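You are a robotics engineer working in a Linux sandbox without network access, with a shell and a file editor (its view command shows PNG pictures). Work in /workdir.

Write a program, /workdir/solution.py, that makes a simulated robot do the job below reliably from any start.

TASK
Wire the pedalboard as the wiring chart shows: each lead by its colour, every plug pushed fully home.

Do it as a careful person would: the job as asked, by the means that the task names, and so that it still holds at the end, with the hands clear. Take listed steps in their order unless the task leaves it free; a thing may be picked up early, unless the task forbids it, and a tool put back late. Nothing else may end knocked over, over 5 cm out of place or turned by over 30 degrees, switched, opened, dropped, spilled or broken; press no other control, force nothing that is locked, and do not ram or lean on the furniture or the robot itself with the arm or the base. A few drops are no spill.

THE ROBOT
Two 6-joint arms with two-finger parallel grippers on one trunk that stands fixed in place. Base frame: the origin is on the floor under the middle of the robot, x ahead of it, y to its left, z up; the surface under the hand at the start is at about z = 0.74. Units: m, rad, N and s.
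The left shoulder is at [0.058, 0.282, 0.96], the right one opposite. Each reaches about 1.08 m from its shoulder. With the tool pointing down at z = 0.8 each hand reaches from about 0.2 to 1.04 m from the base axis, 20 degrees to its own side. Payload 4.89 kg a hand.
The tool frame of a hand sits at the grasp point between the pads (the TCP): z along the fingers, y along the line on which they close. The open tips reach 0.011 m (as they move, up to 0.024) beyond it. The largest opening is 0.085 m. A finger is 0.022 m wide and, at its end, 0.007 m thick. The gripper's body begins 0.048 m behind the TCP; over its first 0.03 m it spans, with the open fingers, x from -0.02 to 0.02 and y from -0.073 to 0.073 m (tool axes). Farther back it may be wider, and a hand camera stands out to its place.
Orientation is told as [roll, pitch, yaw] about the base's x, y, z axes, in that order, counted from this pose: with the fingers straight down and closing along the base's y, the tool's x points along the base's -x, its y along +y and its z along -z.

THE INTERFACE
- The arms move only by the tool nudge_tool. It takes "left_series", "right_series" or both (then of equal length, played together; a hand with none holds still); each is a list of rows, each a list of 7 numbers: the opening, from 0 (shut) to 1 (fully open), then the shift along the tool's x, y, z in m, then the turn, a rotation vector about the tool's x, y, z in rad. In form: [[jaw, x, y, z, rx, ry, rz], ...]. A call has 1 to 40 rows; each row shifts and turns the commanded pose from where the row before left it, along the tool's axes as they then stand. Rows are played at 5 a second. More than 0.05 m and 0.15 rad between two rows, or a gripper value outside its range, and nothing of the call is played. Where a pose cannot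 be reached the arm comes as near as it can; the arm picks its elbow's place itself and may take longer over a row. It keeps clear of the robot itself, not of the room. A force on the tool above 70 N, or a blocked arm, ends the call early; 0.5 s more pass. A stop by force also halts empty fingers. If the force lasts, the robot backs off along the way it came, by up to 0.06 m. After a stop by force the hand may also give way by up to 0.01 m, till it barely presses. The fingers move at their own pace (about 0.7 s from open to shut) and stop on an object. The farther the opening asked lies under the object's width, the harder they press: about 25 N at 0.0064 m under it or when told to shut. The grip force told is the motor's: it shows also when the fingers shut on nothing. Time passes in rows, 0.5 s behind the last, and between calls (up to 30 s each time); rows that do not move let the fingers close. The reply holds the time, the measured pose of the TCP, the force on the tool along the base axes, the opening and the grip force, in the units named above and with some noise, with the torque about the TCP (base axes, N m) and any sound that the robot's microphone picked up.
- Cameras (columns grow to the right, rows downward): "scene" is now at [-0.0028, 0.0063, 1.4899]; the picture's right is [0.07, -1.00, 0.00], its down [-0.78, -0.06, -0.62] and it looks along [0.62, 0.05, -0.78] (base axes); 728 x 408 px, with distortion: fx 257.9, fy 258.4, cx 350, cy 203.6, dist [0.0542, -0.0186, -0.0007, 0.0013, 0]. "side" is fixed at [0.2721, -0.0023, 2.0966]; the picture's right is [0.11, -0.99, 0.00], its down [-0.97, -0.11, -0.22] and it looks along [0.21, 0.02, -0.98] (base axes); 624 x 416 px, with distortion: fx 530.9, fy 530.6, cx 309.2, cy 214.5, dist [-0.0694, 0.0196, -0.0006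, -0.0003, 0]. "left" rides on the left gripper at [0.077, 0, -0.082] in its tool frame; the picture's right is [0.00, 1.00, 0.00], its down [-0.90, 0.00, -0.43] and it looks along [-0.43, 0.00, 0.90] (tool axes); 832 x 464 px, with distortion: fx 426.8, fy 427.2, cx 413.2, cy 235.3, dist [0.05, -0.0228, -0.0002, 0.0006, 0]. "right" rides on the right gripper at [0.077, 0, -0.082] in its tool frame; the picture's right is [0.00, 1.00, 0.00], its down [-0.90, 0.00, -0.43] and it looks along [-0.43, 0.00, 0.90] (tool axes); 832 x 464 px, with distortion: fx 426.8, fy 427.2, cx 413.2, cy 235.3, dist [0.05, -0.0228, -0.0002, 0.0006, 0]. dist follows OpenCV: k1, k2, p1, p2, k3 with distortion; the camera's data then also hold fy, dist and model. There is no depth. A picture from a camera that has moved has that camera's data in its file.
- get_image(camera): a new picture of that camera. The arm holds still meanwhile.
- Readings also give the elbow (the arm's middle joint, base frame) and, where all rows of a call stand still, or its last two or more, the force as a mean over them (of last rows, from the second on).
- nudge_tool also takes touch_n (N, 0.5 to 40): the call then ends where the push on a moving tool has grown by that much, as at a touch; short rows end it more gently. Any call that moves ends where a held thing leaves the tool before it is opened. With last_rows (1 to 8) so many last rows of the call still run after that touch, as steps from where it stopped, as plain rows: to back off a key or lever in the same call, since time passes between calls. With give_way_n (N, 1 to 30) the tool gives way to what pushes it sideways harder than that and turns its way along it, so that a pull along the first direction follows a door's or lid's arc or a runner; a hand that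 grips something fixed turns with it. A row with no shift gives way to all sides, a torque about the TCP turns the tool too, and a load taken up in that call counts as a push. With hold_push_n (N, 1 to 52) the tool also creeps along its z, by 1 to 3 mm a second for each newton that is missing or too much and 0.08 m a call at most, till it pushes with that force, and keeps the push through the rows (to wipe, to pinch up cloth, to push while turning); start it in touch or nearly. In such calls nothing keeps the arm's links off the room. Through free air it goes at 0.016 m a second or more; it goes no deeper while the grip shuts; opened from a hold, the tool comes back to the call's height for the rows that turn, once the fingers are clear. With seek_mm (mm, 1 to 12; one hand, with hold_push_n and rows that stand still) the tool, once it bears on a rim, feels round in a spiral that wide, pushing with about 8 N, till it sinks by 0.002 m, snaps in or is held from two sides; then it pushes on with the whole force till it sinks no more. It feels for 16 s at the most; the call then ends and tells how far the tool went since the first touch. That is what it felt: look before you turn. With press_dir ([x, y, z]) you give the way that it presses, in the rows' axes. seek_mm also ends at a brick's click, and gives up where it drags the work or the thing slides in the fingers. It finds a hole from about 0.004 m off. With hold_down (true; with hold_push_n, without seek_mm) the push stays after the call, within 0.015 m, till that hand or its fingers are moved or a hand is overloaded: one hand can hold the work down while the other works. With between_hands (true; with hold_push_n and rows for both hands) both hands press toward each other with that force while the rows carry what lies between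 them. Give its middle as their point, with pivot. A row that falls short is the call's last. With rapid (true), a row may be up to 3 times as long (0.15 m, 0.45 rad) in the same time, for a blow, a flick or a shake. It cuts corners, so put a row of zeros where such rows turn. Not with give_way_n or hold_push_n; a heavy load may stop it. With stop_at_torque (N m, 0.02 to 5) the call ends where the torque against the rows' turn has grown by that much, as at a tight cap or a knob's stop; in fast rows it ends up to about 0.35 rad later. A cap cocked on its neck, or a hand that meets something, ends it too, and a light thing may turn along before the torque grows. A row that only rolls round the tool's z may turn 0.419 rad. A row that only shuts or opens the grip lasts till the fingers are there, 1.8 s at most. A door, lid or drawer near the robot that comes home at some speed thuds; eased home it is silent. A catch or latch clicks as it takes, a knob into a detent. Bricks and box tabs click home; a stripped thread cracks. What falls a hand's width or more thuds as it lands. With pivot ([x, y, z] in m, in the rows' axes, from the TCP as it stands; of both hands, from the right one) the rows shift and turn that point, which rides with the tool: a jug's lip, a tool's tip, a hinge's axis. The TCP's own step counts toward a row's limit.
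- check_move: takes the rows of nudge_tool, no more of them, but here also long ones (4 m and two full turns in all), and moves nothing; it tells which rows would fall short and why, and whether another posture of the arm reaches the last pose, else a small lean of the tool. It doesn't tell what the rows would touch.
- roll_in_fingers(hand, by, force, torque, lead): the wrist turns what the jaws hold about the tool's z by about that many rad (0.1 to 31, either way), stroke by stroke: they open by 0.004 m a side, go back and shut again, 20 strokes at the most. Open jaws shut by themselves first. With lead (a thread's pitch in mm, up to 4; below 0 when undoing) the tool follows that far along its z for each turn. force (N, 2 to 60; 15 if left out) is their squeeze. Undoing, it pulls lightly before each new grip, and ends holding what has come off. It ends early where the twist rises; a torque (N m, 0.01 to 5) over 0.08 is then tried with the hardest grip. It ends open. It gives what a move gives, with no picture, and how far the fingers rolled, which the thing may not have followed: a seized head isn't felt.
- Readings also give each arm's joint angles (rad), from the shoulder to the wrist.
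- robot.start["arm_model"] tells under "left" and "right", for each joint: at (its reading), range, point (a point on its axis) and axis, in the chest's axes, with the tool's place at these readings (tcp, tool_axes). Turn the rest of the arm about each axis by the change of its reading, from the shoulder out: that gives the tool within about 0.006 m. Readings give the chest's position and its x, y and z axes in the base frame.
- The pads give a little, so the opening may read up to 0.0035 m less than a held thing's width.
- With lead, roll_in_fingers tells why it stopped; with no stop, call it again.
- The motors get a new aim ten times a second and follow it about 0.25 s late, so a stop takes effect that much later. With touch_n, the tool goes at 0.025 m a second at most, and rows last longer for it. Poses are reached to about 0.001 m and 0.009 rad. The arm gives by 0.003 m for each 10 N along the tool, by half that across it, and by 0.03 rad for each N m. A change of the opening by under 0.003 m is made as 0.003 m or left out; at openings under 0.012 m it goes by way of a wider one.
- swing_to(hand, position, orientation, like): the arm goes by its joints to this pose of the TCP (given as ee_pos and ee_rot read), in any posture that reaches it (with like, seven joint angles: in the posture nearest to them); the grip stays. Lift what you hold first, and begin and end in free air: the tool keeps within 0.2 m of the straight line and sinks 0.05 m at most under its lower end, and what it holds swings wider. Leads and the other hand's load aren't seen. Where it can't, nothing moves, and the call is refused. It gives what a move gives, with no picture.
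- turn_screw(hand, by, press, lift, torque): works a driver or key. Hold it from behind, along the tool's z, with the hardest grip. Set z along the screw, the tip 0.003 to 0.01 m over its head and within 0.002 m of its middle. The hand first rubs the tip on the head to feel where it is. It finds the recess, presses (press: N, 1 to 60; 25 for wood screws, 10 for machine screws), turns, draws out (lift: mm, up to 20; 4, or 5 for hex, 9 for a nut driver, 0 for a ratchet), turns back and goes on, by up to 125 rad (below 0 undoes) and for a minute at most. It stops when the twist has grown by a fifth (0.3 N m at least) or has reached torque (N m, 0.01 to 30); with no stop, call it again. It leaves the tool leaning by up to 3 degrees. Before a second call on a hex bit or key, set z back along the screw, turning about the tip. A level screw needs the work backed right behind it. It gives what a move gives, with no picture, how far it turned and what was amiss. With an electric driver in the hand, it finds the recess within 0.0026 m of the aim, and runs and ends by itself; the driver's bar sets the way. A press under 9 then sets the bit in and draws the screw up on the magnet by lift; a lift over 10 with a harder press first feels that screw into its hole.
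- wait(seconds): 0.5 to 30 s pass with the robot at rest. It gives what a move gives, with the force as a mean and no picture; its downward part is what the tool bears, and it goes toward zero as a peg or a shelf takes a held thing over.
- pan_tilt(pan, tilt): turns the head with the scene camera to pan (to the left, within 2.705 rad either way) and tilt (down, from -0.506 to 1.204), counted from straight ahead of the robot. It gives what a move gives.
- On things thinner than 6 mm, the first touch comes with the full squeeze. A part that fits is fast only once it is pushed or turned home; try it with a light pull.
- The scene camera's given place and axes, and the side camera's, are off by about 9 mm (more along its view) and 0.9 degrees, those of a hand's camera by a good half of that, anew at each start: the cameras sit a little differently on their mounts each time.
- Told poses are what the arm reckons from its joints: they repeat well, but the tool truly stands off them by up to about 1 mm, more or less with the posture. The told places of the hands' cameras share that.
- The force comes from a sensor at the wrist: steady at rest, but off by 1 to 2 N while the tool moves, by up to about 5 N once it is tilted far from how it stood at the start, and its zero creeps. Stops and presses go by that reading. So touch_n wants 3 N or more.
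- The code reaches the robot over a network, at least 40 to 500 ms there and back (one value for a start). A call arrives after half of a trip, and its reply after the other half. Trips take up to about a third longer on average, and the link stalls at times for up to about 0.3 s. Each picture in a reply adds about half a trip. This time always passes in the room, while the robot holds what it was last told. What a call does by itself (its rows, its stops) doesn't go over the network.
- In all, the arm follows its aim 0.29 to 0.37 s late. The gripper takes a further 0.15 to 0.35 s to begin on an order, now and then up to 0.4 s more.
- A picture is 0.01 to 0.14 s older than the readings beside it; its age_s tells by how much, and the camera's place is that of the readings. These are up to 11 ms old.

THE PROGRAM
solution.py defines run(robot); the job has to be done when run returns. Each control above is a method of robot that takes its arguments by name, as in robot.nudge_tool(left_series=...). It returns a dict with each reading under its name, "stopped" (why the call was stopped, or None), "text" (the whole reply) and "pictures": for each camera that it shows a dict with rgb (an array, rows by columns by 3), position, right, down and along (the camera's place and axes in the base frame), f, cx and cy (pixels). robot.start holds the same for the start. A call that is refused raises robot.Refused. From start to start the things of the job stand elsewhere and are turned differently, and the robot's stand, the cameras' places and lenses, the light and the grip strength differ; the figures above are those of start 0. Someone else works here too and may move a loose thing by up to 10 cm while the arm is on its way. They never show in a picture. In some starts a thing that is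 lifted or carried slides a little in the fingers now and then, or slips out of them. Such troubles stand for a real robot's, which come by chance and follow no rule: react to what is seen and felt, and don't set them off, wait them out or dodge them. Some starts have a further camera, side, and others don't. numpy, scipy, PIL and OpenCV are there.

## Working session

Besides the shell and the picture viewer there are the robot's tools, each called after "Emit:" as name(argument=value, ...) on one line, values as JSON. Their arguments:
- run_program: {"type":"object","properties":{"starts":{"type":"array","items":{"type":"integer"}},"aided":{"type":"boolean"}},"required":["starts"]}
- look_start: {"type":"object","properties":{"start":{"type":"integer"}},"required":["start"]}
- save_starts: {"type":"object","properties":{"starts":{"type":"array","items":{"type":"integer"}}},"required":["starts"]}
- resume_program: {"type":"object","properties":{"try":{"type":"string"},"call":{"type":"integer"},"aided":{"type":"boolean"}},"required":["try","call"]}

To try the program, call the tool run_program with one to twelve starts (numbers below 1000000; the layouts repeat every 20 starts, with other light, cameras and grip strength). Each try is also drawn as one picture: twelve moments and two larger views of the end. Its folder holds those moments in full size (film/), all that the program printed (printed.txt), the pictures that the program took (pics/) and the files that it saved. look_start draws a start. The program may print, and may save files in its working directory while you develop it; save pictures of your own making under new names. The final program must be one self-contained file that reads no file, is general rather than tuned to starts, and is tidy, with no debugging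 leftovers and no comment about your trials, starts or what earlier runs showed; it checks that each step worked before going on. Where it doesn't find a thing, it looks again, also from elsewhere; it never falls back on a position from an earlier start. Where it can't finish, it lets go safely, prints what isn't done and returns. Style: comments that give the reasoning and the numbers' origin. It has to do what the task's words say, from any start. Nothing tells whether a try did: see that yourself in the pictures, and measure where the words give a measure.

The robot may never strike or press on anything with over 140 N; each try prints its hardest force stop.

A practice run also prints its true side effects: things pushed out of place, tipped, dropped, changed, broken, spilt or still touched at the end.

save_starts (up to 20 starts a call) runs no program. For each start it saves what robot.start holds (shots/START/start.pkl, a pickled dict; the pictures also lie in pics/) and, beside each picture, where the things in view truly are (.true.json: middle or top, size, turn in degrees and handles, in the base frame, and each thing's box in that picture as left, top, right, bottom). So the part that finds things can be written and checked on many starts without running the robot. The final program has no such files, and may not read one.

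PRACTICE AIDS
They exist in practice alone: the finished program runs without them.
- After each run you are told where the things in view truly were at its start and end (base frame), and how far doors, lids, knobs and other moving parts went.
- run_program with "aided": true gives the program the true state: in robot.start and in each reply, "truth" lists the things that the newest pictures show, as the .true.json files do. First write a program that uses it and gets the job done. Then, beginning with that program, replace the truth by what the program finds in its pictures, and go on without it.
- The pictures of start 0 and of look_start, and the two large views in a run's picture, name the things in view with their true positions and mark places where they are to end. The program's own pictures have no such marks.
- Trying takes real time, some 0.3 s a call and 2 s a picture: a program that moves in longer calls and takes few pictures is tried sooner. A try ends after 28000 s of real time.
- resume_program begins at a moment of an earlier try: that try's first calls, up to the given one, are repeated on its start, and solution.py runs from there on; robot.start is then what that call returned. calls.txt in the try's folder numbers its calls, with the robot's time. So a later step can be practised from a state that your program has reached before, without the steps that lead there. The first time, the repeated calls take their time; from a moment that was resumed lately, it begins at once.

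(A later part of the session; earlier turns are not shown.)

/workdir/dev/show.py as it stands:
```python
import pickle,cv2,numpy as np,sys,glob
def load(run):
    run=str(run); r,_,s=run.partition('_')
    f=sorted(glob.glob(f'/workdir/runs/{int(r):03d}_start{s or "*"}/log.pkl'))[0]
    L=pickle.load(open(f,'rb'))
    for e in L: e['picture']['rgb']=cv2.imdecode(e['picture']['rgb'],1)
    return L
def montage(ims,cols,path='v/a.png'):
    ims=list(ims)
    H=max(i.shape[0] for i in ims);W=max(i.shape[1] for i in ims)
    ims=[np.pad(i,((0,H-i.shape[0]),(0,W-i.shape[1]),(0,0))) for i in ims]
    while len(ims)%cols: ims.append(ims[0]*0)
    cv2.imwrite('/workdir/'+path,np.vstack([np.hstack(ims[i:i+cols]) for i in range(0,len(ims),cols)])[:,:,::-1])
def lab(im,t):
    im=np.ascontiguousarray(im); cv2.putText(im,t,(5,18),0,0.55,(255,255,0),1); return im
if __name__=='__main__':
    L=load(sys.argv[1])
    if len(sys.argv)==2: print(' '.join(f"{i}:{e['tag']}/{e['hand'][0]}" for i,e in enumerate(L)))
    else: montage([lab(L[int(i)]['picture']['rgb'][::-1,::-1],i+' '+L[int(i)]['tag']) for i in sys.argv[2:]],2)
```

```bash
cd /workdir; cat src/p3_plan.py src/p4_hand.py
```

```text
# ---------------------------------------------------------------- planning

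def grip_pose(plug):
    """The tool's pose for holding a body, such that the fingertips would just clear the bench under it."""
    tool = tool_pose(plug.behind(GRIP_BACK), plug.yaw, LEAN + plug.tilt)
    return tool.shifted(-tool.axes[:, 2] * (TIP + 0.002 - plug.kind.radius))


def clearance(tool, gap, points):
    """The least distance from the points to the gripper, the space between its fingers included."""
    x, y, z = tool.inner(points).reshape(-1, 3).T
    half_x = np.interp(z, [-0.05, -0.035, -0.015], [0.02, 0.013, 0.011])
    half_y = gap / 2 + np.interp(z, [-0.07, -0.024, -0.017, 0.016, 0.018], [0.054, 0.030, 0.0135, 0.0135, 0.007])
    return float(np.max([np.abs(x) - half_x, np.abs(y) - half_y, z - TIP - 0.004], axis=0).min(initial=1.0))


def room_to_grip(plug, points):
    return clearance(grip_pose(plug), 2 * plug.kind.radius + PLAY, points)


def surface(plug):
    """Points on the two sides and on the top of a plug."""
    axis = plug.behind(np.linspace(-plug.kind.pin, plug.kind.body + BOOT, 16))
    body = plug.behind(np.linspace(0, plug.kind.body, 8))
    return np.vstack([axis] + [body + plug.pose.axes @ way * plug.kind.radius for way in (LEFT, -LEFT, UP)])


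def likely_cord(one, other):
    """How a cord will run between two plugs: a Bezier curve of its length that sags by 3 cm."""
    t = np.linspace(0, 1, 70)[:, None]
    for handle in np.arange(0.02, 0.3, 0.01):
        cord = ((1 - t) ** 3 * one.tail + 3 * t * (1 - t) ** 2 * (one.tail - handle * one.axis)
                + 3 * t ** 2 * (1 - t) * (other.tail - handle * other.axis) + t ** 3 * other.tail)
        if np.linalg.norm(np.diff(cord, axis=0), axis=1).sum() >= CORD_LENGTH:
            break
    cord[:, 2] = np.maximum(cord[:, 2] - 0.03 * np.sin(np.pi * t[:, 0]) ** 2, CORD_RADIUS)
    return cord


def in_socket(plug, socket):
    """Whether the plug's pin is in that socket, however far."""
    off = plug.nose - socket_place(socket)
    return np.hypot(*off[1:]) < 0.006 and off[0] > -plug.kind.pin - 0.001 and plug.axis[0] > 0.9


def assign(plugs):
    """Give each plug its socket: the one it is in, else left to left, which keeps a cord from crossing itself."""
    goals = {}
    for colour, lead in LEADS.items():
        free = sorted((p for p in plugs if p.colour == colour), key=lambda p: -p.middle[1])
        for socket in lead.sockets:
            goals.update({socket: plug for plug in free if in_socket(plug, socket)})
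        free = [plug for plug in free if plug not in goals.values()]
        goals.update(zip((socket for socket in lead.sockets if socket not in goals), free))
    return goals


def rank(plugs, cords, done):
    """The open sockets as (cost, room, socket), with the best one to fill next first.

    A seated plug and its hanging cord keep the fingers from what lies below them, so all orders are
    weighed by the room that they leave for each grip and by how far they drag a lead's loose end.
    """
    @lru_cache(None)
    def lead_after(colour, filled):
        sockets = [s for s in LEADS[colour].sockets if s in plugs]
        ends = {s: seated(colour, s) if s in filled - done else plugs[s] for s in sockets}
        if filled <= done or len(ends) < 2:
            return ends, cords[colour], 0.0
        drag = 0.0
        for loose in set(sockets) - filled:
            pull = (ends[min(filled)].tail - ends[loose].tail) * [1, 1, 0]
            drag = max(0.0, np.linalg.norm(pull) - 0.24)  # The stiff cord spans this much without pulling.
            ends[loose] = Plug(colour, ends[loose].nose + drag * unit(pull), ends[loose].yaw)
        return ends, likely_cord(*ends.values()), drag

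    @lru_cache(None)
    def room(socket, own_filled, colour, filled):
        plug = lead_after(plugs[socket].colour, own_filled)[0][socket]
        ends, cord, _ = lead_after(colour, filled)
        points = [surface(other) for other in ends.values() if other is not plug]
        return room_to_grip(plug, np.vstack(points + [cord if colour != plug.colour else cord[:0]]))

    def step(socket, filled):
        parts = {colour: filled & set(lead.sockets) for colour, lead in LEADS.items()}
        own = plugs[socket].colour
        least = min(room(socket, parts[own], colour, part) for colour, part in parts.items())
        half_wired = sum(len(part) == 1 for colour, part in parts.items() if colour != own)
        drag = lead_after(own, parts[own] | {socket})[2]
        return 10 * np.exp(-max(least, -0.005) / 0.005) + 10 * drag + 0.2 * half_wired, least

    @lru_cache(None)
    def rest(filled):
        return min((step(s, filled)[0] + rest(filled | {s}) for s in plugs if s not in filled), default=0.0)

    done = frozenset(done)
    return sorted((cost + rest(done | {s}), least, s) for s in plugs if s not in done for cost, least in [step(s, done)])


def clear_spot(plug, plugs, cords):
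    """A place near a plug to lay it down, with room for the fingers and within the reach of its cord."""
    others = [other for other in plugs.values() if other is not plug]
    points = np.vstack([surface(other) for other in others] + [cords[c] for c in cords if c != plug.colour])
    mates = [other.tail for other in others if other.colour == plug.colour]

    def cost(spot):
        pull = sum(max(0.0, np.linalg.norm(spot.tail - tail) - 0.22) for tail in mates)
        return 0.05 * np.linalg.norm(spot.nose - plug.nose) + pull - min(room_to_grip(spot, points), 0.015)

    return min((Plug(plug.colour, [x, plug.nose[1] + y, plug.kind.radius])
                for x in np.arange(-0.15, -0.05, 0.015) for y in np.arange(-0.09, 0.091, 0.01)), key=cost)


# ---------------------------------------------------------------- the hands

class Setback(Exception):
    """A step did not work out; the next round looks afresh."""


class Hand:
    """One arm, moved in the board's frame as its own camera and joints reckon it."""

    def __init__(self, robot, name, board):
        self.robot, self.name, self.board = robot, name, board
        self.side = 1 if name == "left" else -1
        self.reply = robot.start
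        self.mount = np.zeros(6)
        self.gap = FULL_GAP
        self.snapped = False

    def read(self, what):
        return np.array(self.reply[f"{self.name}_{what}"])

    @property
    def pose(self):
        axes = Rotation.from_euler("xyz", self.read("ee_rot")).as_matrix() @ tool_pose(UP).axes
        return self.board.inverse().then(Pose(self.read("ee_pos"), axes))

    @property
    def push(self):
        """The force with which the tool presses toward the pedals."""
        return -float(self.read("wrist_force") @ self.board.axes[:, 0])

    def play(self, rows, **options):
        """Play rows of shift and turn. Returns whether they ran to their end."""
        rows = [[self.gap / FULL_GAP, *map(float, row)] for row in rows]
        for first in range(0, len(rows), 40):
            self.reply = self.robot.nudge_tool(**{f"{self.name}_series": rows[first:first + 40]}, **options)
            self.snapped |= "snap" in self.reply["text"]
            if self.reply["stopped"]:
                return False
        return True

    def move(self, *poses, step=0.04, **options):
        """Go through the poses in straight lines, by `step` a row."""
        rows, start = [], self.pose
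        for pose in poses:
            shift, turn = start.inverse().then(pose)
            turn = Rotation.from_matrix(turn).as_rotvec()
            count = int(np.ceil(max(np.linalg.norm(shift) / step, np.linalg.norm(turn) / 0.12, 1)))
            rows += [np.r_[Rotation.from_rotvec(-turn * i / count).apply(shift), turn] / count for i in range(count)]
            start = pose
        return self.play(rows, **options)

    def shift(self, by, **options):
        return self.move(self.pose.shifted(by), **options)

    def go(self, *poses, **options):
        """Like move, but it has to arrive: an arm at the end of its reach falls short without a stop."""
        self.move(*poses, **options)
        if np.linalg.norm(self.pose.place - poses[-1].place) > 0.005:
            raise Setback(f"the {self.name} hand did not arrive")

    def settle(self, pose, lever=np.zeros(3)):
        """Work off the joints' dead band of about 1 mm, for the point `lever` of the tool's frame."""
        for _ in range(4):
            error = pose.outer(lever) - self.pose.outer(lever)
            if np.linalg.norm(error) < 0.0004:
                break
            self.shift(error)

    def grip(self, gap):
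        self.gap = gap
        self.play([np.zeros(6)])
        return float(self.read("grip_width"))

    def look(self):
        view = View(self.robot.get_image(camera=self.name)["pictures"][self.name], self.board, self.mount)
        inside = float(self.read("grip_width")) / 2
        for side in (-1, 1):
            view.hide(self.pose.outer([(x, side * (inside + y), z) for x in (-0.015, 0.015) for y, z in (
                (0.0, TIP + 0.002), (0.017, TIP + 0.002), (0.036, -0.024), (0.06, -0.05), (0.0, -0.05))]))
        return view

    def rise(self, height=0.13):
        """Straight up till the fingertips clear the pedals."""
        return self.pose.shifted(max(0.0, height - self.pose.place[2]) * UP)

    def park(self):
        """Up and off to the hand's own side, clear of the board and of the other arm."""
        aside = self.board.inverse().then(tool_pose([0.45, 0.5 * self.side, 1.03], 0.0, LEAN))
        if np.linalg.norm(self.pose.place - aside.place) > 0.01:
            self.move(self.rise(0.18), aside)

    def stretch(self, tool):
        """The distance from the shoulder's upright axis to the wrist, 0.24 m behind the TCP (arm model)."""
        wrist = self.board.outer(tool.outer([0.0, 0.0, -0.24]))
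        return np.hypot(wrist[0] - 0.06, wrist[1] - 0.42 * self.side)

    def calibrate(self):
        """Fit the board's pose and the camera's mount to the empty sockets, seen from five sides."""
        sightings, error = [], np.inf
        self.gap = FULL_GAP
        for back, across, height, yaw, lean in ((0.13, 0.0, 0.13, 0.0, 0.55), (0.09, 0.09, 0.11, -0.5, 0.55),
                                                (0.09, -0.09, 0.11, 0.5, 0.55), (0.04, 0.0, 0.13, 0.0, 0.15),
                                                (0.05, 0.08 * self.side, 0.09, 0.0, 0.45)):
            self.move(tool_pose([-back, MIDDLE + 0.05 * self.side + across, height], yaw, lean))
            view = self.look()
            found = find_sockets(view, SOCKET_Y, 0.008 if sightings else 0.03)
            if len(found) >= 2:
                sightings.append((view.picture, {name: view.project(point) for name, point in found.items()}))
                self.board, self.mount, error = adjust(sightings, self.board)
        return len(sightings) >= 3 and error < 0.5
```

```bash
cd /workdir; cat src/p5_job.py; cat build.py dev/tail.py dev/full.py dev/lab.py
```

```text
# ---------------------------------------------------------------- one plug

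def inspect(hand, plug):
    """Measure a plug from two places above it, and end over it with the jaws ready."""
    tool = grip_pose(plug)
    above = tool.shifted(-0.095 * tool.axes[:, 2])
    aside = above.shifted(0.07 * hand.side * tool.axes[:, 1] + 0.01 * UP)
    hand.gap = 2 * plug.kind.radius + PLAY
    views = []
    for pose in (aside, above):
        hand.go(pose)
        views.append(hand.look())
    found, match = fit_plug(plug, views, (0.003, 0.003, 0.003, 0.06, 0.06))
    trace(" inspect", hand, found, match)
    if match < 0.55:
        raise Setback("the plug is no longer where it was seen")
    return found


def lower(hand, tool):
    """Feel down to a pose along the fingers. Meeting the bench on the last 2 mm is as good as arriving."""
    down = tool.axes[:, 2]
    if not (hand.move(tool.shifted(-0.07 * down)) and hand.move(tool.shifted(-0.006 * down), touch_n=5)
            and hand.move(tool.shifted(0.001 * down), step=0.002, touch_n=4)):
        if hand.pose.place[2] > tool.place[2] + 0.002:
            raise Setback("something is under the fingers")
        hand.shift(0.001 * UP)


def pick(hand, plug):
    """Grip the plug's body. Returns the plug's pose in the tool's frame."""
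    lower(hand, grip_pose(plug))
    width = hand.grip(0.0)
    trace(" pick", hand, (hand.pose.place - grip_pose(plug).place) * 1000, width, hand.read("finger_force"))
    if abs(width - 2 * plug.kind.radius) > 0.001:
        raise Setback("the fingers did not close on the body alone")
    # Closing has centred the plug between the pads and turned it parallel to them.
    nose, axis = hand.pose.inner(plug.nose) * [1, 0, 1], unit(plug.axis @ hand.pose.axes * [1, 0, 1])
    return Pose(nose, np.stack([axis, LEFT, np.cross(axis, LEFT)], axis=1))


def holding(held, nose):
    """The tool's pose that has the held plug point into the board, with its nose at a place."""
    return Pose(nose, np.eye(3)).then(held.inverse())


def carry(hand, held, kind, nose):
    """Take the held plug to a place: back from the pedals' faces first, then over the seated plugs."""
    goal = holding(held, nose)
    start, over = hand.pose, goal.shifted((CARRY_Z - nose[2]) * UP)
    back = start.shifted(0.004 * UP + min(0.0, -(GRIP_BACK + kind.pin + STANDOFF) - start.place[0]) * AHEAD)
    hand.go(back, back.shifted((over.place[2] - back.place[2]) * UP), over, goal, step=0.02)


def sight(hand, held, colour, socket):
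    """One picture shows the held plug and its socket. Returns the plug's pose in the tool, and the socket's place."""
    view = hand.look()
    expected = Plug.at(colour, hand.pose.then(held))
    plug, match = fit_plug(expected, [view], (0.002, 0.001, 0.002, 0.02, 0.05))
    mouth = socket_place(socket)
    ray = unit(find_sockets(view, [socket], 0.003).get(socket, mouth) - view.camera.place)
    mouth = view.camera.place + ray * ((mouth - view.camera.place) @ ray)
    trace(" sight", hand, match, (plug.middle - expected.middle) * 1000, np.degrees([plug.yaw - expected.yaw, plug.tilt - expected.tilt]), (mouth - socket_place(socket)) * 1000)
    if hand.read("grip_width") < plug.kind.radius:
        raise Setback("the plug has slipped out")
    if match < 0.3 or np.linalg.norm(plug.middle - expected.middle) > 0.003 or plug.axis @ expected.axis < np.cos(0.09):
        raise Setback("the plug has moved in the fingers")
    return hand.pose.inverse().then(plug.pose), mouth


def enter(hand, held, colour, socket):
    """Put the pin into the socket. Returns the plug's pose in the tool, and the force reading without load.

    The mouth forgives about 1.2 mm. A pin that meets the rim is drawn back and tried next to it, first
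    higher and lower, which the camera judges least well; rubbing it round would turn it in the fingers.
    """
    pin = LEADS[colour].kind.pin
    for aside, higher in ((0, 0), (0, 1), (0, -1), (1, 0), (-1, 0), (0, 2), (0, -2)):
        held, mouth = sight(hand, held, colour, socket)
        ready = holding(held, mouth + [-pin - 0.003, 0.0014 * aside, 0.0014 * higher])
        hand.move(ready, step=0.005)
        hand.settle(ready, held.outer(pin * AHEAD))
        idle = hand.push
        trace("  ready", (hand.pose.outer(held.outer(pin * AHEAD)) - mouth) * 1000)
        hand.shift((pin + 0.003) * AHEAD, step=0.0015, touch_n=7)
        trace("  entered", (hand.pose.outer(held.place + pin * held.axes[:, 0]) - mouth) * 1000, hand.read("wrist_force"), idle)
        if hand.pose.outer(held.place)[0] + pin > 0.003:  # A barrel meets 7 N only 4 to 5 mm in.
            return held, idle
        hand.move(holding(held, mouth - (pin + STANDOFF) * AHEAD), step=0.005)
    raise Setback("the pin did not find its socket")


def shove(hand, travel, force, idle):
    """Push on until the arm, having gone that far, would press with that force; then take the load off."""
    hand.shift((travel + (force - (hand.push - idle)) / STIFFNESS) * AHEAD, step=0.002)
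    trace("  shoved", hand.pose.place * 1000, hand.read("wrist_force"), hand.snapped)
    hand.shift(-max(0.0, hand.push - idle - 2) / STIFFNESS * AHEAD, step=0.002)


def let_go(hand, gap):
    hand.grip(gap)
    hand.shift(-0.035 * hand.pose.axes[:, 2], step=0.012)
    hand.move(hand.rise())


def plug_in(hand, plug, socket, spot):
    """Take a loose plug to its socket and push it in. Returns whether it snapped home.

    The contacts resist with up to 15 N before they snap, and the pads hold about 22 N: hence 19 N.
    """
    kind = plug.kind
    held = pick(hand, plug)
    try:
        carry(hand, held, kind, socket_place(socket) - (kind.pin + STANDOFF) * AHEAD)
        hand.snapped = False
        held, idle = enter(hand, held, plug.colour, socket)
    except Setback:
        if hand.grip(0.0) > kind.radius / 2:
            carry(hand, held, kind, spot.nose + 0.03 * UP)
            hand.shift(-0.033 * UP, step=0.003, touch_n=4)
        raise
    shove(hand, SEAT - hand.pose.outer(held.place)[0], 19, idle)
    let_go(hand, 2 * kind.radius + 0.008)
    return hand.snapped


def press_home(hand, plug):
    """Push a plug that is in its socket from behind: closed on the boot, the fingers bear on the body's end."""
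    tool = tool_pose(plug.behind(plug.kind.body + 0.014), 0.0, LEAN)
    hand.gap = 2 * BOOT_RADIUS + PLAY
    lower(hand, tool.shifted(-(TIP - 0.008) * tool.axes[:, 2]))
    width = hand.grip(0.0)
    trace(" press", hand, width)
    if not CORD_RADIUS < width < 2 * BOOT_RADIUS + 0.002:
        raise Setback("the fingers did not close on the boot")
    shove(hand, SEAT - plug.nose[0] + 0.002, 26, hand.push)
    let_go(hand, 2 * BOOT_RADIUS + 0.008)


# ---------------------------------------------------------------- the whole job

def get_ready(robot):
    """Find the board and calibrate both hands on it."""
    board, _ = find_board(View(robot.start["pictures"]["scene"]))
    hands = [Hand(robot, name, board) for name in ("left", "right")]
    for hand in hands:
        hand.park()
    board, score = find_board(View(robot.get_image(camera="scene")["pictures"]["scene"]))
    for hand in hands:
        hand.board = board
        ok = hand.calibrate()
        trace("calibrated", hand, score, ok, hand.board.place * 1000, hand.board.axes[1, 0] * 1000, hand.mount * 1000)
        board = hand.board
        hand.park()
    return hands


def survey(hands):
    """All plugs and cords, from two places a hand; while a plug is missing, from further places."""
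    views = []
    for places in (((0.12, 0.23, 0.28), (0.21, 0.13, 0.28)), ((0.16, 0.34, 0.30), (0.28, 0.20, 0.33))):
        for back, aside, height in places:
            for hand in hands:
                hand.gap = 0.0
                hand.move(hand.rise(), tool_pose([-back, MIDDLE + aside * hand.side, height], 0.0, -0.2))
                views.append(hand.look())
        plugs, cords = find_leads(views)
        if len(plugs) == len(SOCKET_Y):
            break
    return assign(plugs), cords


def standing_out(hands, plugs):
    """The sockets whose plugs, measured from close by, stand out from the face."""
    out = set()
    for hand, other, sockets in ((*hands, list(SOCKET_Y)[:4]), (*hands[::-1], list(SOCKET_Y)[4:])):
        other.park()
        middle = np.mean([SOCKET_Y[socket] for socket in sockets])
        views = []
        for aside in (0.04, -0.04):
            hand.move(tool_pose([-0.02, middle + aside * hand.side, 0.17], 0.0, LEAN))
            views.append(hand.look())
        for socket in sockets:
            plug, match = fit_plug(plugs[socket], views, (0.002, 0.002, 0.002, 0.03, 0.03))
            trace(" check", socket, plug, match)
            if match < 0.5 or plug.nose[0] < SEAT - 0.0012:
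                out.add(socket)
    return out


def work(hands):
    """Wire the board round by round. Returns the sockets that are left undone."""
    done, setbacks = set(), dict.fromkeys(SOCKET_Y, 0)
    for _ in range(30):
        plugs, cords = survey(hands)
        done = {s for s in done if s in plugs and in_socket(plugs[s], s) and plugs[s].nose[0] > SEAT - 0.003}
        if len(done) == len(SOCKET_Y):
            done -= standing_out(hands, plugs)
            if len(done) == len(SOCKET_Y):
                break
        options = rank(plugs, cords, done)
        trace("round", len(plugs), sorted(done), [(round(float(c), 1), round(r * 1000), s) for c, r, s in options[:3]])
        if not options:
            break
        _, room, socket = min(options, key=lambda option: option[0] + 3 * setbacks[option[2]])
        plug = plugs[socket]
        hand, other = sorted(hands, key=lambda h: max(h.stretch(grip_pose(p)) for p in (plug, seated(plug.colour, socket))))
        trace(socket, hand, plug, round(room * 1000))
        other.park()
        try:
            spot = clear_spot(plug, plugs, cords)
            plug = inspect(hand, plug)
            if in_socket(plug, socket):
                press_home(hand, plug)
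                done.add(socket)
            elif plug_in(hand, plug, socket, spot):
                done.add(socket)
        except Setback as setback:
            print(f"{socket}: {setback}")
            setbacks[socket] += 1
            let_go(hand, 2 * plug.kind.radius + PLAY)
    return [socket for socket in SOCKET_Y if socket not in done]


def run(robot):
    hands = get_ready(robot)
    undone = work(hands)
    for hand in hands:
        hand.park()
    print("Not done: " + ", ".join(undone) if undone else "All eight plugs are home.")
import sys,glob
src=''.join(open(f).read() for f in sorted(glob.glob('/workdir/src/p*.py')))
if len(sys.argv)>1:
    src+=open('/workdir/dev/tail.py').read()+open(f'/workdir/dev/{sys.argv[1]}.py').read()
else:
    src='\n'.join(l for l in src.split('\n') if not l.strip().startswith(('trace(','DEBUG')))
compile(src,'solution.py','exec'); open('/workdir/solution.py','w').write(src)

# ======== dev only
import pickle
np.set_printoptions(precision=1,suppress=True,linewidth=250)
LOG=[]; STATE={}
def _fmt(a):
    if isinstance(a,Hand): return '%s@%.0f'%(a.name[0],a.reply['time'])
    if isinstance(a,Plug): return '%s%s y%.1f t%.1f'%(a.colour[0],a.nose*1000,np.degrees(a.yaw),np.degrees(a.tilt))
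    if isinstance(a,(float,np.floating)): return '%.4g'%a
    return str(a)
def trace(*a):
    print(' '.join(map(_fmt,a)))
_look=Hand.look
def _logged(self):
    import sys
    class Spy:
        def get_image(s,**k):
            s.q=robot.get_image(**k); return s.q
    robot=self.robot; self.robot=spy=Spy()
    try: v=_look(self)
    finally: self.robot=robot
    p=dict(v.picture); p['rgb']=cv2.imencode('.png',v.rgb)[1]
    STATE[self.name]=(tuple(self.board),self.mount); STATE['truth']=spy.q.get('truth')
    LOG.append(dict(tag=sys._getframe(1).f_code.co_name,hand=self.name,picture=p,truth=spy.q.get('truth'),mount=self.mount,board=tuple(self.board),tool=tuple(self.pose),width=float(self.read('grip_width')),time=self.reply['time']))
    return v
Hand.look=_logged
def save():
    pickle.dump(LOG,open('log.pkl','wb')); pickle.dump(STATE,open('state.pkl','wb'))
def restore(robot,run):
    S=pickle.load(open(f'/workdir/runs/{run}/state.pkl','rb')); hands=[]
    for n in ('left','right'):
        h=Hand(robot,n,Pose(*S[n][0])); h.mount=S[n][1]; h.gap=float(h.read('grip_width')); hands.append(h)
    return hands
def heard(h): return [l[:40] for l in h.reply['text'].split('\n') if 'heard' in l]
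import io,contextlib
_run=run
def run(robot):
    buf=io.StringIO()
    try:
        with contextlib.redirect_stdout(buf): _run(robot)
    finally:
        save(); open('trace.txt','w').write(buf.getvalue())
        print(' | '.join(l for l in buf.getvalue().split('\n') if ': ' in l or l.startswith(('All',' press')))[:600])
import sys,glob; sys.path.insert(0,'/workdir/dev')
from show import load,montage,lab
for f in sorted(glob.glob('/workdir/src/p[1-4]*.py')): exec(compile(open(f).read(),f,'exec'))
np.set_printoptions(precision=1,suppress=True,linewidth=200)
def trace(*a): pass
def view_of(e):
    v=View(e['picture'],Pose(*e['board']),e['mount'])
    class H(Hand):
        pose=Pose(*e['tool'])
        def __init__(s): s.name=e['hand']; s.board=Pose(*e['board']); s.mount=e['mount']; s.robot=s
        def get_image(s,camera): return {'pictures':{camera:e['picture']}}
        def read(s,w): return e['width']
    return H().look()
def true_board(L):
    b=np.mean([e['board'][0] for e in L[12:]],axis=0)
    return Pose(np.array([round(b[0]-0.002,2)+0.002+0.0003,round(b[1],2),0.74]),np.eye(3))
def true_plugs(truth,B):
    out=[]
    for t in truth or []:
        if not t['name'].endswith(' plug'): continue
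        c=t['name'].split()[0]; k=LEADS[c].kind
        p=Plug(c,B.inner(t['centre']),np.radians(t['yaw']+90),np.radians(t['tilt']-90))
        out.append(Plug(c,p.behind(-(k.body+0.010-k.pin)/2),p.yaw,p.tilt))
    return out
def overlay(view,plugs,box=70,scale=4,at=None):
    c=view.project(plugs[0].middle if at is None else at); x0,y0=int(c[0]-box*0.6),int(c[1]-box)
    im=np.pad(view.rgb,((200,200),(200,200),(0,0)))[y0+200:y0+200+2*box,x0+200:x0+200+int(1.2*box)]
    im=cv2.resize(im,None,fx=scale,fy=scale,interpolation=cv2.INTER_CUBIC)
    for p,col in zip(plugs,((0,255,0),(255,0,255))):
        for u in view.project(p.pose.outer(plug_edges(p,view)[0])):
            cv2.circle(im,(int((u[0]-x0+0.5)*scale),int((u[1]-y0+0.5)*scale)),1,col,-1)
    return im[::-1,::-1]
def diff(p,q):
    return np.r_[q.pose.inner(p.middle)*1000+[q.kind.body*500,0,0],np.degrees([(p.yaw-q.yaw+np.pi)%(2*np.pi)-np.pi,p.tilt-q.tilt])]
def topmap(plugs,cords):
    im=np.full((520,1120,3),90,np.uint8)
    px=lambda p:(int((MIDDLE+0.56-p[1])*1000),int((0.16-p[0])*1000))
    for c,col in dict(red=(255,40,40),yellow=(255,220,0),white=(255,255,255),blue=(60,120,255)).items():
        for p in cords[c][np.argsort(cords[c][:,2])]:
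            cv2.circle(im,px(p),1,tuple(int(k*(0.55+min(p[2],0.045)*10)) for k in col),-1)
    for p in plugs: cv2.arrowedLine(im,px(p.tail),px(p.behind(-p.kind.pin)),(0,255,0),1)
    cv2.rectangle(im,px((0,PLANK_LEFT)),px((0.13,PLANK_RIGHT)),(0,0,0),1)
    return im
def surveys(L):
    out=[];prev=False
    for e in L:
        if e['tag']=='survey':
            if not prev: out.append([])
            out[-1].append(e)
        prev=e['tag']=='survey'
    return out
def shade(v): return np.where(v.hidden[...,None]>0,v.rgb//2+np.uint8([0,40,0]),v.rgb)[::-1,::-1]
```

```bash
cd /workdir; ls runs; ls runs/010_start0 | head; head -c 7000 runs/010_start0/trace.txt; cat dev/show.py
```

```text
002_start0
003_start0
004_start0
005_start0
006_start0
006_start13
006_start16
006_start18
006_start4
006_start8
007_start4
008_start0
009_start0
010_start0
010_start18
010_start4
010_start8
calls.txt
film
film.png
log.pkl
pics
printed.txt
solution.py
state.pkl
trace.txt
calibrated l@21 0.8563 True [683.4 219.2 739. ] -1.238 [-1.8  0.8 -7.1  0.5  3.1 -1.3]
calibrated r@38 0.8563 True [681.9 220.5 740.3] -0.7974 [-0.6  4.6 -2.8 -2.1  0.7  3.4]
round 8 [] [(28.8, 55, 'DRIVE OUT'), (28.8, 29, 'TUNER 9 V'), (28.8, 44, 'AMP IN')]
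DRIVE OUT r@55 b[ -65.8 -321.6    8.3] y8.4 t0.8 55
 inspect r@64 b[ -65.6 -321.5    7.8] y8.0 t0.8 0.9189
 pick r@72 [ 0.   0.1 -1.2] 0.0139 25.2
 sight r@74 0.7432 [-0.1  0.4 -0.1] [ 0.3 -0.3] [0.1 0.  0.1]
  ready [-3.  -0.3 -0.2]
  entered [13.3  0.2  0.6] [ 2.5  0.9 -0.5] 0.6999
  shoved [ -17.9 -309.    59.4] [-16.4  -0.6   5. ] True
round 8 ['DRIVE OUT'] [(28.8, 56, 'AMP IN'), (29.2, 28, 'TUNER 9 V'), (29.2, 29, 'DRIVE IN')]
AMP IN r@100 b[ -46.8 -444.4    6.7] y0.1 t2.1 56
 inspect r@109 b[ -47.  -442.7    7.3] y-1.7 t0.9 0.8971
 pick r@118 [-0.3 -0.1 -0.6] 0.0136 25.1
 sight r@120 0.7306 [-0.2  0.3 -0.2] [0.1 0.4] [0. 0. 0.]
  ready [-2.7 -0.2  0.1]
  entered [18.5 -0.2  0.2] [-1.   0.4 -0.3] -0.1996
  shoved [ -17.2 -393.    59.4] [-12.   -0.3   3. ] True
round 8 ['DRIVE OUT'] [(29.0, 56, 'AMP IN'), (29.4, 18, 'TUNER 9 V'), (29.4, 30, 'DRIVE IN')]
AMP IN r@161 b[   3.9 -398.2   37.1] y-0.0 t0.6 56
 inspect r@171 b[   0.7 -393.1   42. ] y-0.3 t0.0 0.9658
 press r@180 0.0071
  shoved [ -47.9 -393.    55.8] [-25.3  -1.7   4. ] True
round 8 ['AMP IN', 'DRIVE OUT'] [(29.0, 18, 'TUNER 9 V'), (29.1, 30, 'DRIVE IN'), (29.8, 14, 'DRIVE 18 V')]
TUNER 9 V l@209 y[-24.3 -23.9   7.4] y-0.0 t1.2 18
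 inspect l@221 y[-24.9 -23.3   6.5] y0.0 t0.5 0.9022
 pick l@229 [ 0.1 -0.4  0.3] 0.0121 24.8
 sight l@231 0.7267 [ 0.1 -1.   0. ] [-0.4 -0.7] [ 0.  -0.2 -0. ]
  ready [-3.5 -0.7  0.3]
  entered [ 3.6 -0.1  0.3] [-1.2  0.7 -0.4] -0.6001
  shoved [-18.5 -39.3  61.7] [-15.5   2.8   5.8] True
round 8 ['AMP IN', 'DRIVE OUT'] [(29.0, 29, 'DRIVE IN'), (29.0, 11, 'TUNER OUT'), (29.8, 14, 'DRIVE 18 V')]
DRIVE IN r@270 r[ -69.2 -199.5    7.9] y-0.1 t0.9 29
 inspect r@280 r[ -69.7 -199.3    7.5] y-0.5 t0.2 0.9303
 pick r@288 [ 0.3 -0.2 -1.2] 0.0139 24.6
 sight r@291 0.7779 [-0.2  0.3 -0.2] [-0.3  0.5] [-0.1 -0.2 -0.1]
  ready [-3.7 -0.1 -0.4]
  entered [14.5  0.2  0.5] [ 2.4  1.  -0.2] 7.974e-05
  shoved [ -17.4 -231.3   59.3] [-16.9  -3.    4.6] True
round 8 ['AMP IN', 'DRIVE IN', 'DRIVE OUT'] [(31.3, 31, 'SUPPLY 9 V'), (34.4, 6, 'TUNER OUT'), (40.2, 0, 'SUPPLY 18 V')]
SUPPLY 9 V l@330 y[ -26.9 -144.5    6.5] y1.5 t1.1 31
 inspect l@342 y[ -26.9 -144.     6.3] y1.3 t0.4 0.9195
 pick l@352 [0.  0.1 1.5] 0.0121 24.7
 sight l@354 0.7742 [-0.3 -1.  -0.3] [-0.2  0.4] [-0.1 -0.  -0.1]
  ready [-3.  -0.3 -0.1]
  entered [ 4.7 -0.2  0.3] [ 1.9 -1.  -1.3] -1
  shoved [ -17.4 -112.3   62.8] [-15.4   3.7   3. ] True
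round 7 ['AMP IN', 'DRIVE IN', 'DRIVE OUT', 'SUPPLY 9 V'] [(33.0, -7, 'TUNER 9 V'), (34.2, 2, 'TUNER OUT'), (60.9, -7, 'SUPPLY 18 V')]
TUNER 9 V l@389 y[ -3.5 -38.3  40.1] y12.4 t-11.8 -7
 inspect l@401 y[  0.7 -40.1  40.4] y-0.1 t0.0 0.8734
 press l@409 0.0071
  shoved [-40.  -40.1  54.5] [-25.5   2.2   3.9] True
round 7 ['AMP IN', 'DRIVE IN', 'DRIVE OUT', 'SUPPLY 9 V', 'TUNER 9 V'] [(4.8, 4, 'TUNER OUT'), (32.3, -7, 'SUPPLY 18 V')]
TUNER OUT l@436 r[-52.  -66.6   8. ] y9.8 t0.6 4
 inspect l@449 r[-52.1 -66.4   7.2] y9.3 t0.3 0.9047
 pick l@458 [ 0.5 -0.4  1.5] 0.0139 24.8
 sight l@461 0.744 [ 0.3 -0.9  0.2] [-0.4 -0.3] [-0.1 -0.2 -0.1]
  ready [-3.6  0.2  0.4]
  entered [19.2  0.   0.2] [-0.2 -0.8 -0.5] 0.4996
  shoved [-18.    0.8  61.5] [-15.4  -0.6   4.3] True
round 7 ['AMP IN', 'DRIVE OUT', 'SUPPLY 9 V', 'TUNER OUT'] [(22.6, -4, 'DRIVE IN'), (23.3, 22, 'SUPPLY 18 V'), (48.3, -6, 'TUNER 9 V')]
DRIVE IN l@500 r[29.9 45.1 -2. ] y3.3 t-2.7 -4
 inspect l@512 r[34.1 54.2 16.4] y2.1 t14.2 0.07689
DRIVE IN: the plug is no longer where it was seen
round 7 ['DRIVE OUT', 'SUPPLY 9 V'] [(19.3, 4, 'TUNER 9 V'), (19.3, 56, 'AMP IN'), (20.1, 0, 'DRIVE IN')]
TUNER 9 V l@536 y[ -6.4 -47.6  49.7] y2.9 t-2.5 4
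 inspect l@548 y[ -0.2 -39.8  41.4] y-1.6 t-0.1 0.8753
 press l@556 0.0071
  shoved [-39.9 -39.   55.8] [-25.2  -0.8   3.2] True
round 7 ['DRIVE OUT', 'SUPPLY 9 V', 'TUNER 9 V'] [(41.1, 52, 'AMP IN'), (41.5, -5, 'DRIVE IN'), (42.0, 22, 'SUPPLY 18 V')]
AMP IN r@586 b[   0.6 -395.2   40.3] y-1.8 t-0.2 52
 inspect r@595 b[   0.4 -393.2   42.2] y-0.3 t0.4 0.965
 press r@604 0.0068
  shoved [ -48.  -392.8   55.2] [-25.4  -1.1   5.9] True
round 7 ['AMP IN', 'DRIVE OUT', 'SUPPLY 9 V'] [(35.0, -4, 'DRIVE IN'), (35.9, 22, 'SUPPLY 18 V'), (36.5, 4, 'TUNER 9 V')]
SUPPLY 18 V l@634 w[-136.9 -244.7    6.5] y-19.4 t0.3 22
 inspect l@645 w[-137.2 -244.4    6.1] y-19.4 t-0.7 0.8635
 pick l@654 [-0.3 -0.7  0.5] 0.0121 25.0
 sight l@657 0.7493 [ 0.1 -1.   0.1] [-0.3  3.9] [-0.2 -0.2 -0.3]
  ready [-3.4 -0.3 -1. ]
  entered [ 1.4  0.2 -0.2] [ 0.  -0.6  0.4] 0.0006189
 sight l@666 0.7306 [ 0.3 -0.   0.2] [0.1 0.3] [-0.1 -0.  -0.1]
  ready [-3.5  0.5  1.3]
  entered [ 5.5 -0.1  0.2] [ 1.4 -0.5 -3.2] -0.09988
  shoved [ -17.1 -160.3   61.7] [-14.7   0.3  -0.7] True
round 8 ['DRIVE OUT', 'SUPPLY 18 V', 'SUPPLY 9 V'] [(45.2, -10, 'DRIVE 18 V'), (45.2, 56, 'AMP IN'), (67.4, -6, 'DRIVE IN')]
DRIVE 18 V l@703 w[ -76.8 -109.1    6.2] y-10.7 t-8.4 -10
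 inspect l@714 w[ -77.3 -108.6    6.1] y-10.6 t-8.4 0.8951
 pick l@727 [ 0.3 -0.7  0.2] 0.0128 24.8
 sight l@731 0.245 [1.9 3.6 2. ] [ 6.9 -3.9] [ 0.  0. -0.]
DRIVE 18 V: the plug has slipped out
round 8 ['DRIVE OUT', 'SUPPLY 18 V'] [(34.2, -3, 'DRIVE 18 V'), (34.2, 52, 'AMP IN'), (35.0, 10, 'SUPPLY 9 V')]
AMP IN r@764 b[   0.8 -394.8   40.2] y-0.5 t0.8 52
 inspect r@773 b[   0.7 -393.    41.9] y-0.2 t0.9 0.9628
 press r@782 0.0071
  shoved [ -47.5 -393.1   55.8] [-25.4  -1.2   6.1] True
round 8 ['AMP IN', 'DRIVE OUT', 'SUPPLY 18 V'] [(34.0, -3, 'DRIVE 18 V'), (34.4, 10, 'SUPPLY 9 V'), (38.6, -1, 'TUNER OUT')]
SUPPLY 9 V l@810 y[  -8.5 -104.9    6.2] y44.2 t-7.8 10
 inspect l@821 y[  -8.7 -104.7    7.1] y43.6 t-8.2 0.9059
SUPPLY 9 V: something is under the fingers
round 8 ['DRIVE OUT', 'SUPPLY 18 V'] [(30.9, 50, 'AMP IN'), (31.3, -3, 'DRIVE IN'), (31.7, 10, 'SUPPLY 9 V')]
AMP IN r@850 b[  -1.4 -399.3   36.3] y-10.1 t-8.2 50
 inspect r@859 b[   0.9 -393.1   41.3] y-0.2 t1.3 0.9634
 press r@868 0.0071
  shoved [ -48.  -393.    54.7] [-24.7  -1.2   6.4] True
round 8 ['DRIVE OUT', 'SUPPLY 18 V'] [(39.9, 54, 'AMP IN'), (40.3, -11, 'DRIVE IN'), (40.7, 10, 'SUPPLY 9 V')]
AMP IN r@898 b[  -2.9 -397.5   38.1] y-10.2 t-8.3 54
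 inspect r@906 b[   1.  -393.1   41.6] y-0.4 t1.5 0.9637
 press r@915 0.0068
  shoved [ -48.1 -392.9   55. ] [-24.8  -1.5   5.9] True
round 8 ['DRIVE OUT', 'SUPPLY 18 V'] [(31.5, 56, 'AMP IN'), (31.9, -3, 'DRIVE IN'), (32.3, 10, 'SUPPLY 9 V')]
AMP IN r@944 b[   3.4 -398.9   35.5] y-1.9 t-1.2 56
 inspect r@954 b[   1.  -393.    41.3] y-0.3 t1.2 0.9692
 press r@962 0.0068
  shoved [ -48.6 -392.6   54.2] [-24.4  -1.7   5.6] True
round 8 ['AMP IN', 'DRIVE OUT', 'SUPPLY 18 V'] [(30.5, -3, 'DRIVE 18 V'), (30.9, 10, 'SUPPLY 9 V'), (39.0, -5, 'DRIVE IN')]
DRIVE 18 V r@993 w[ -61.8 -211.3    6.7] y-52.3 t-13.0 -3
 inimport pickle,cv2,numpy as np,sys,glob
def load(run):
    run=str(run); r,_,s=run.partition('_')
    f=sorted(glob.glob(f'/workdir/runs/{int(r):03d}_start{s or "*"}/log.pkl'))[0]
    L=pickle.load(open(f,'rb'))
    for e in L: e['picture']['rgb']=cv2.imdecode(e['picture']['rgb'],1)
    return L
def montage(ims,cols,path='v/a.png'):
    ims=list(ims)
    H=max(i.shape[0] for i in ims);W=max(i.shape[1] for i in ims)
    ims=[np.pad(i,((0,H-i.shape[0]),(0,W-i.shape[1]),(0,0))) for i in ims]
    while len(ims)%cols: ims.append(ims[0]*0)
    cv2.imwrite('/workdir/'+path,np.vstack([np.hstack(ims[i:i+cols]) for i in range(0,len(ims),cols)])[:,:,::-1])
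def lab(im,t):
    im=np.ascontiguousarray(im); cv2.putText(im,t,(5,18),0,0.55,(255,255,0),1); return im
if __name__=='__main__':
    L=load(sys.argv[1])
    if len(sys.argv)==2: print(' '.join(f"{i}:{e['tag']}/{e['hand'][0]}" for i,e in enumerate(L)))
    else: montage([lab(L[int(i)]['picture']['rgb'][::-1,::-1],i+' '+L[int(i)]['tag']) for i in sys.argv[2:]],2)
```

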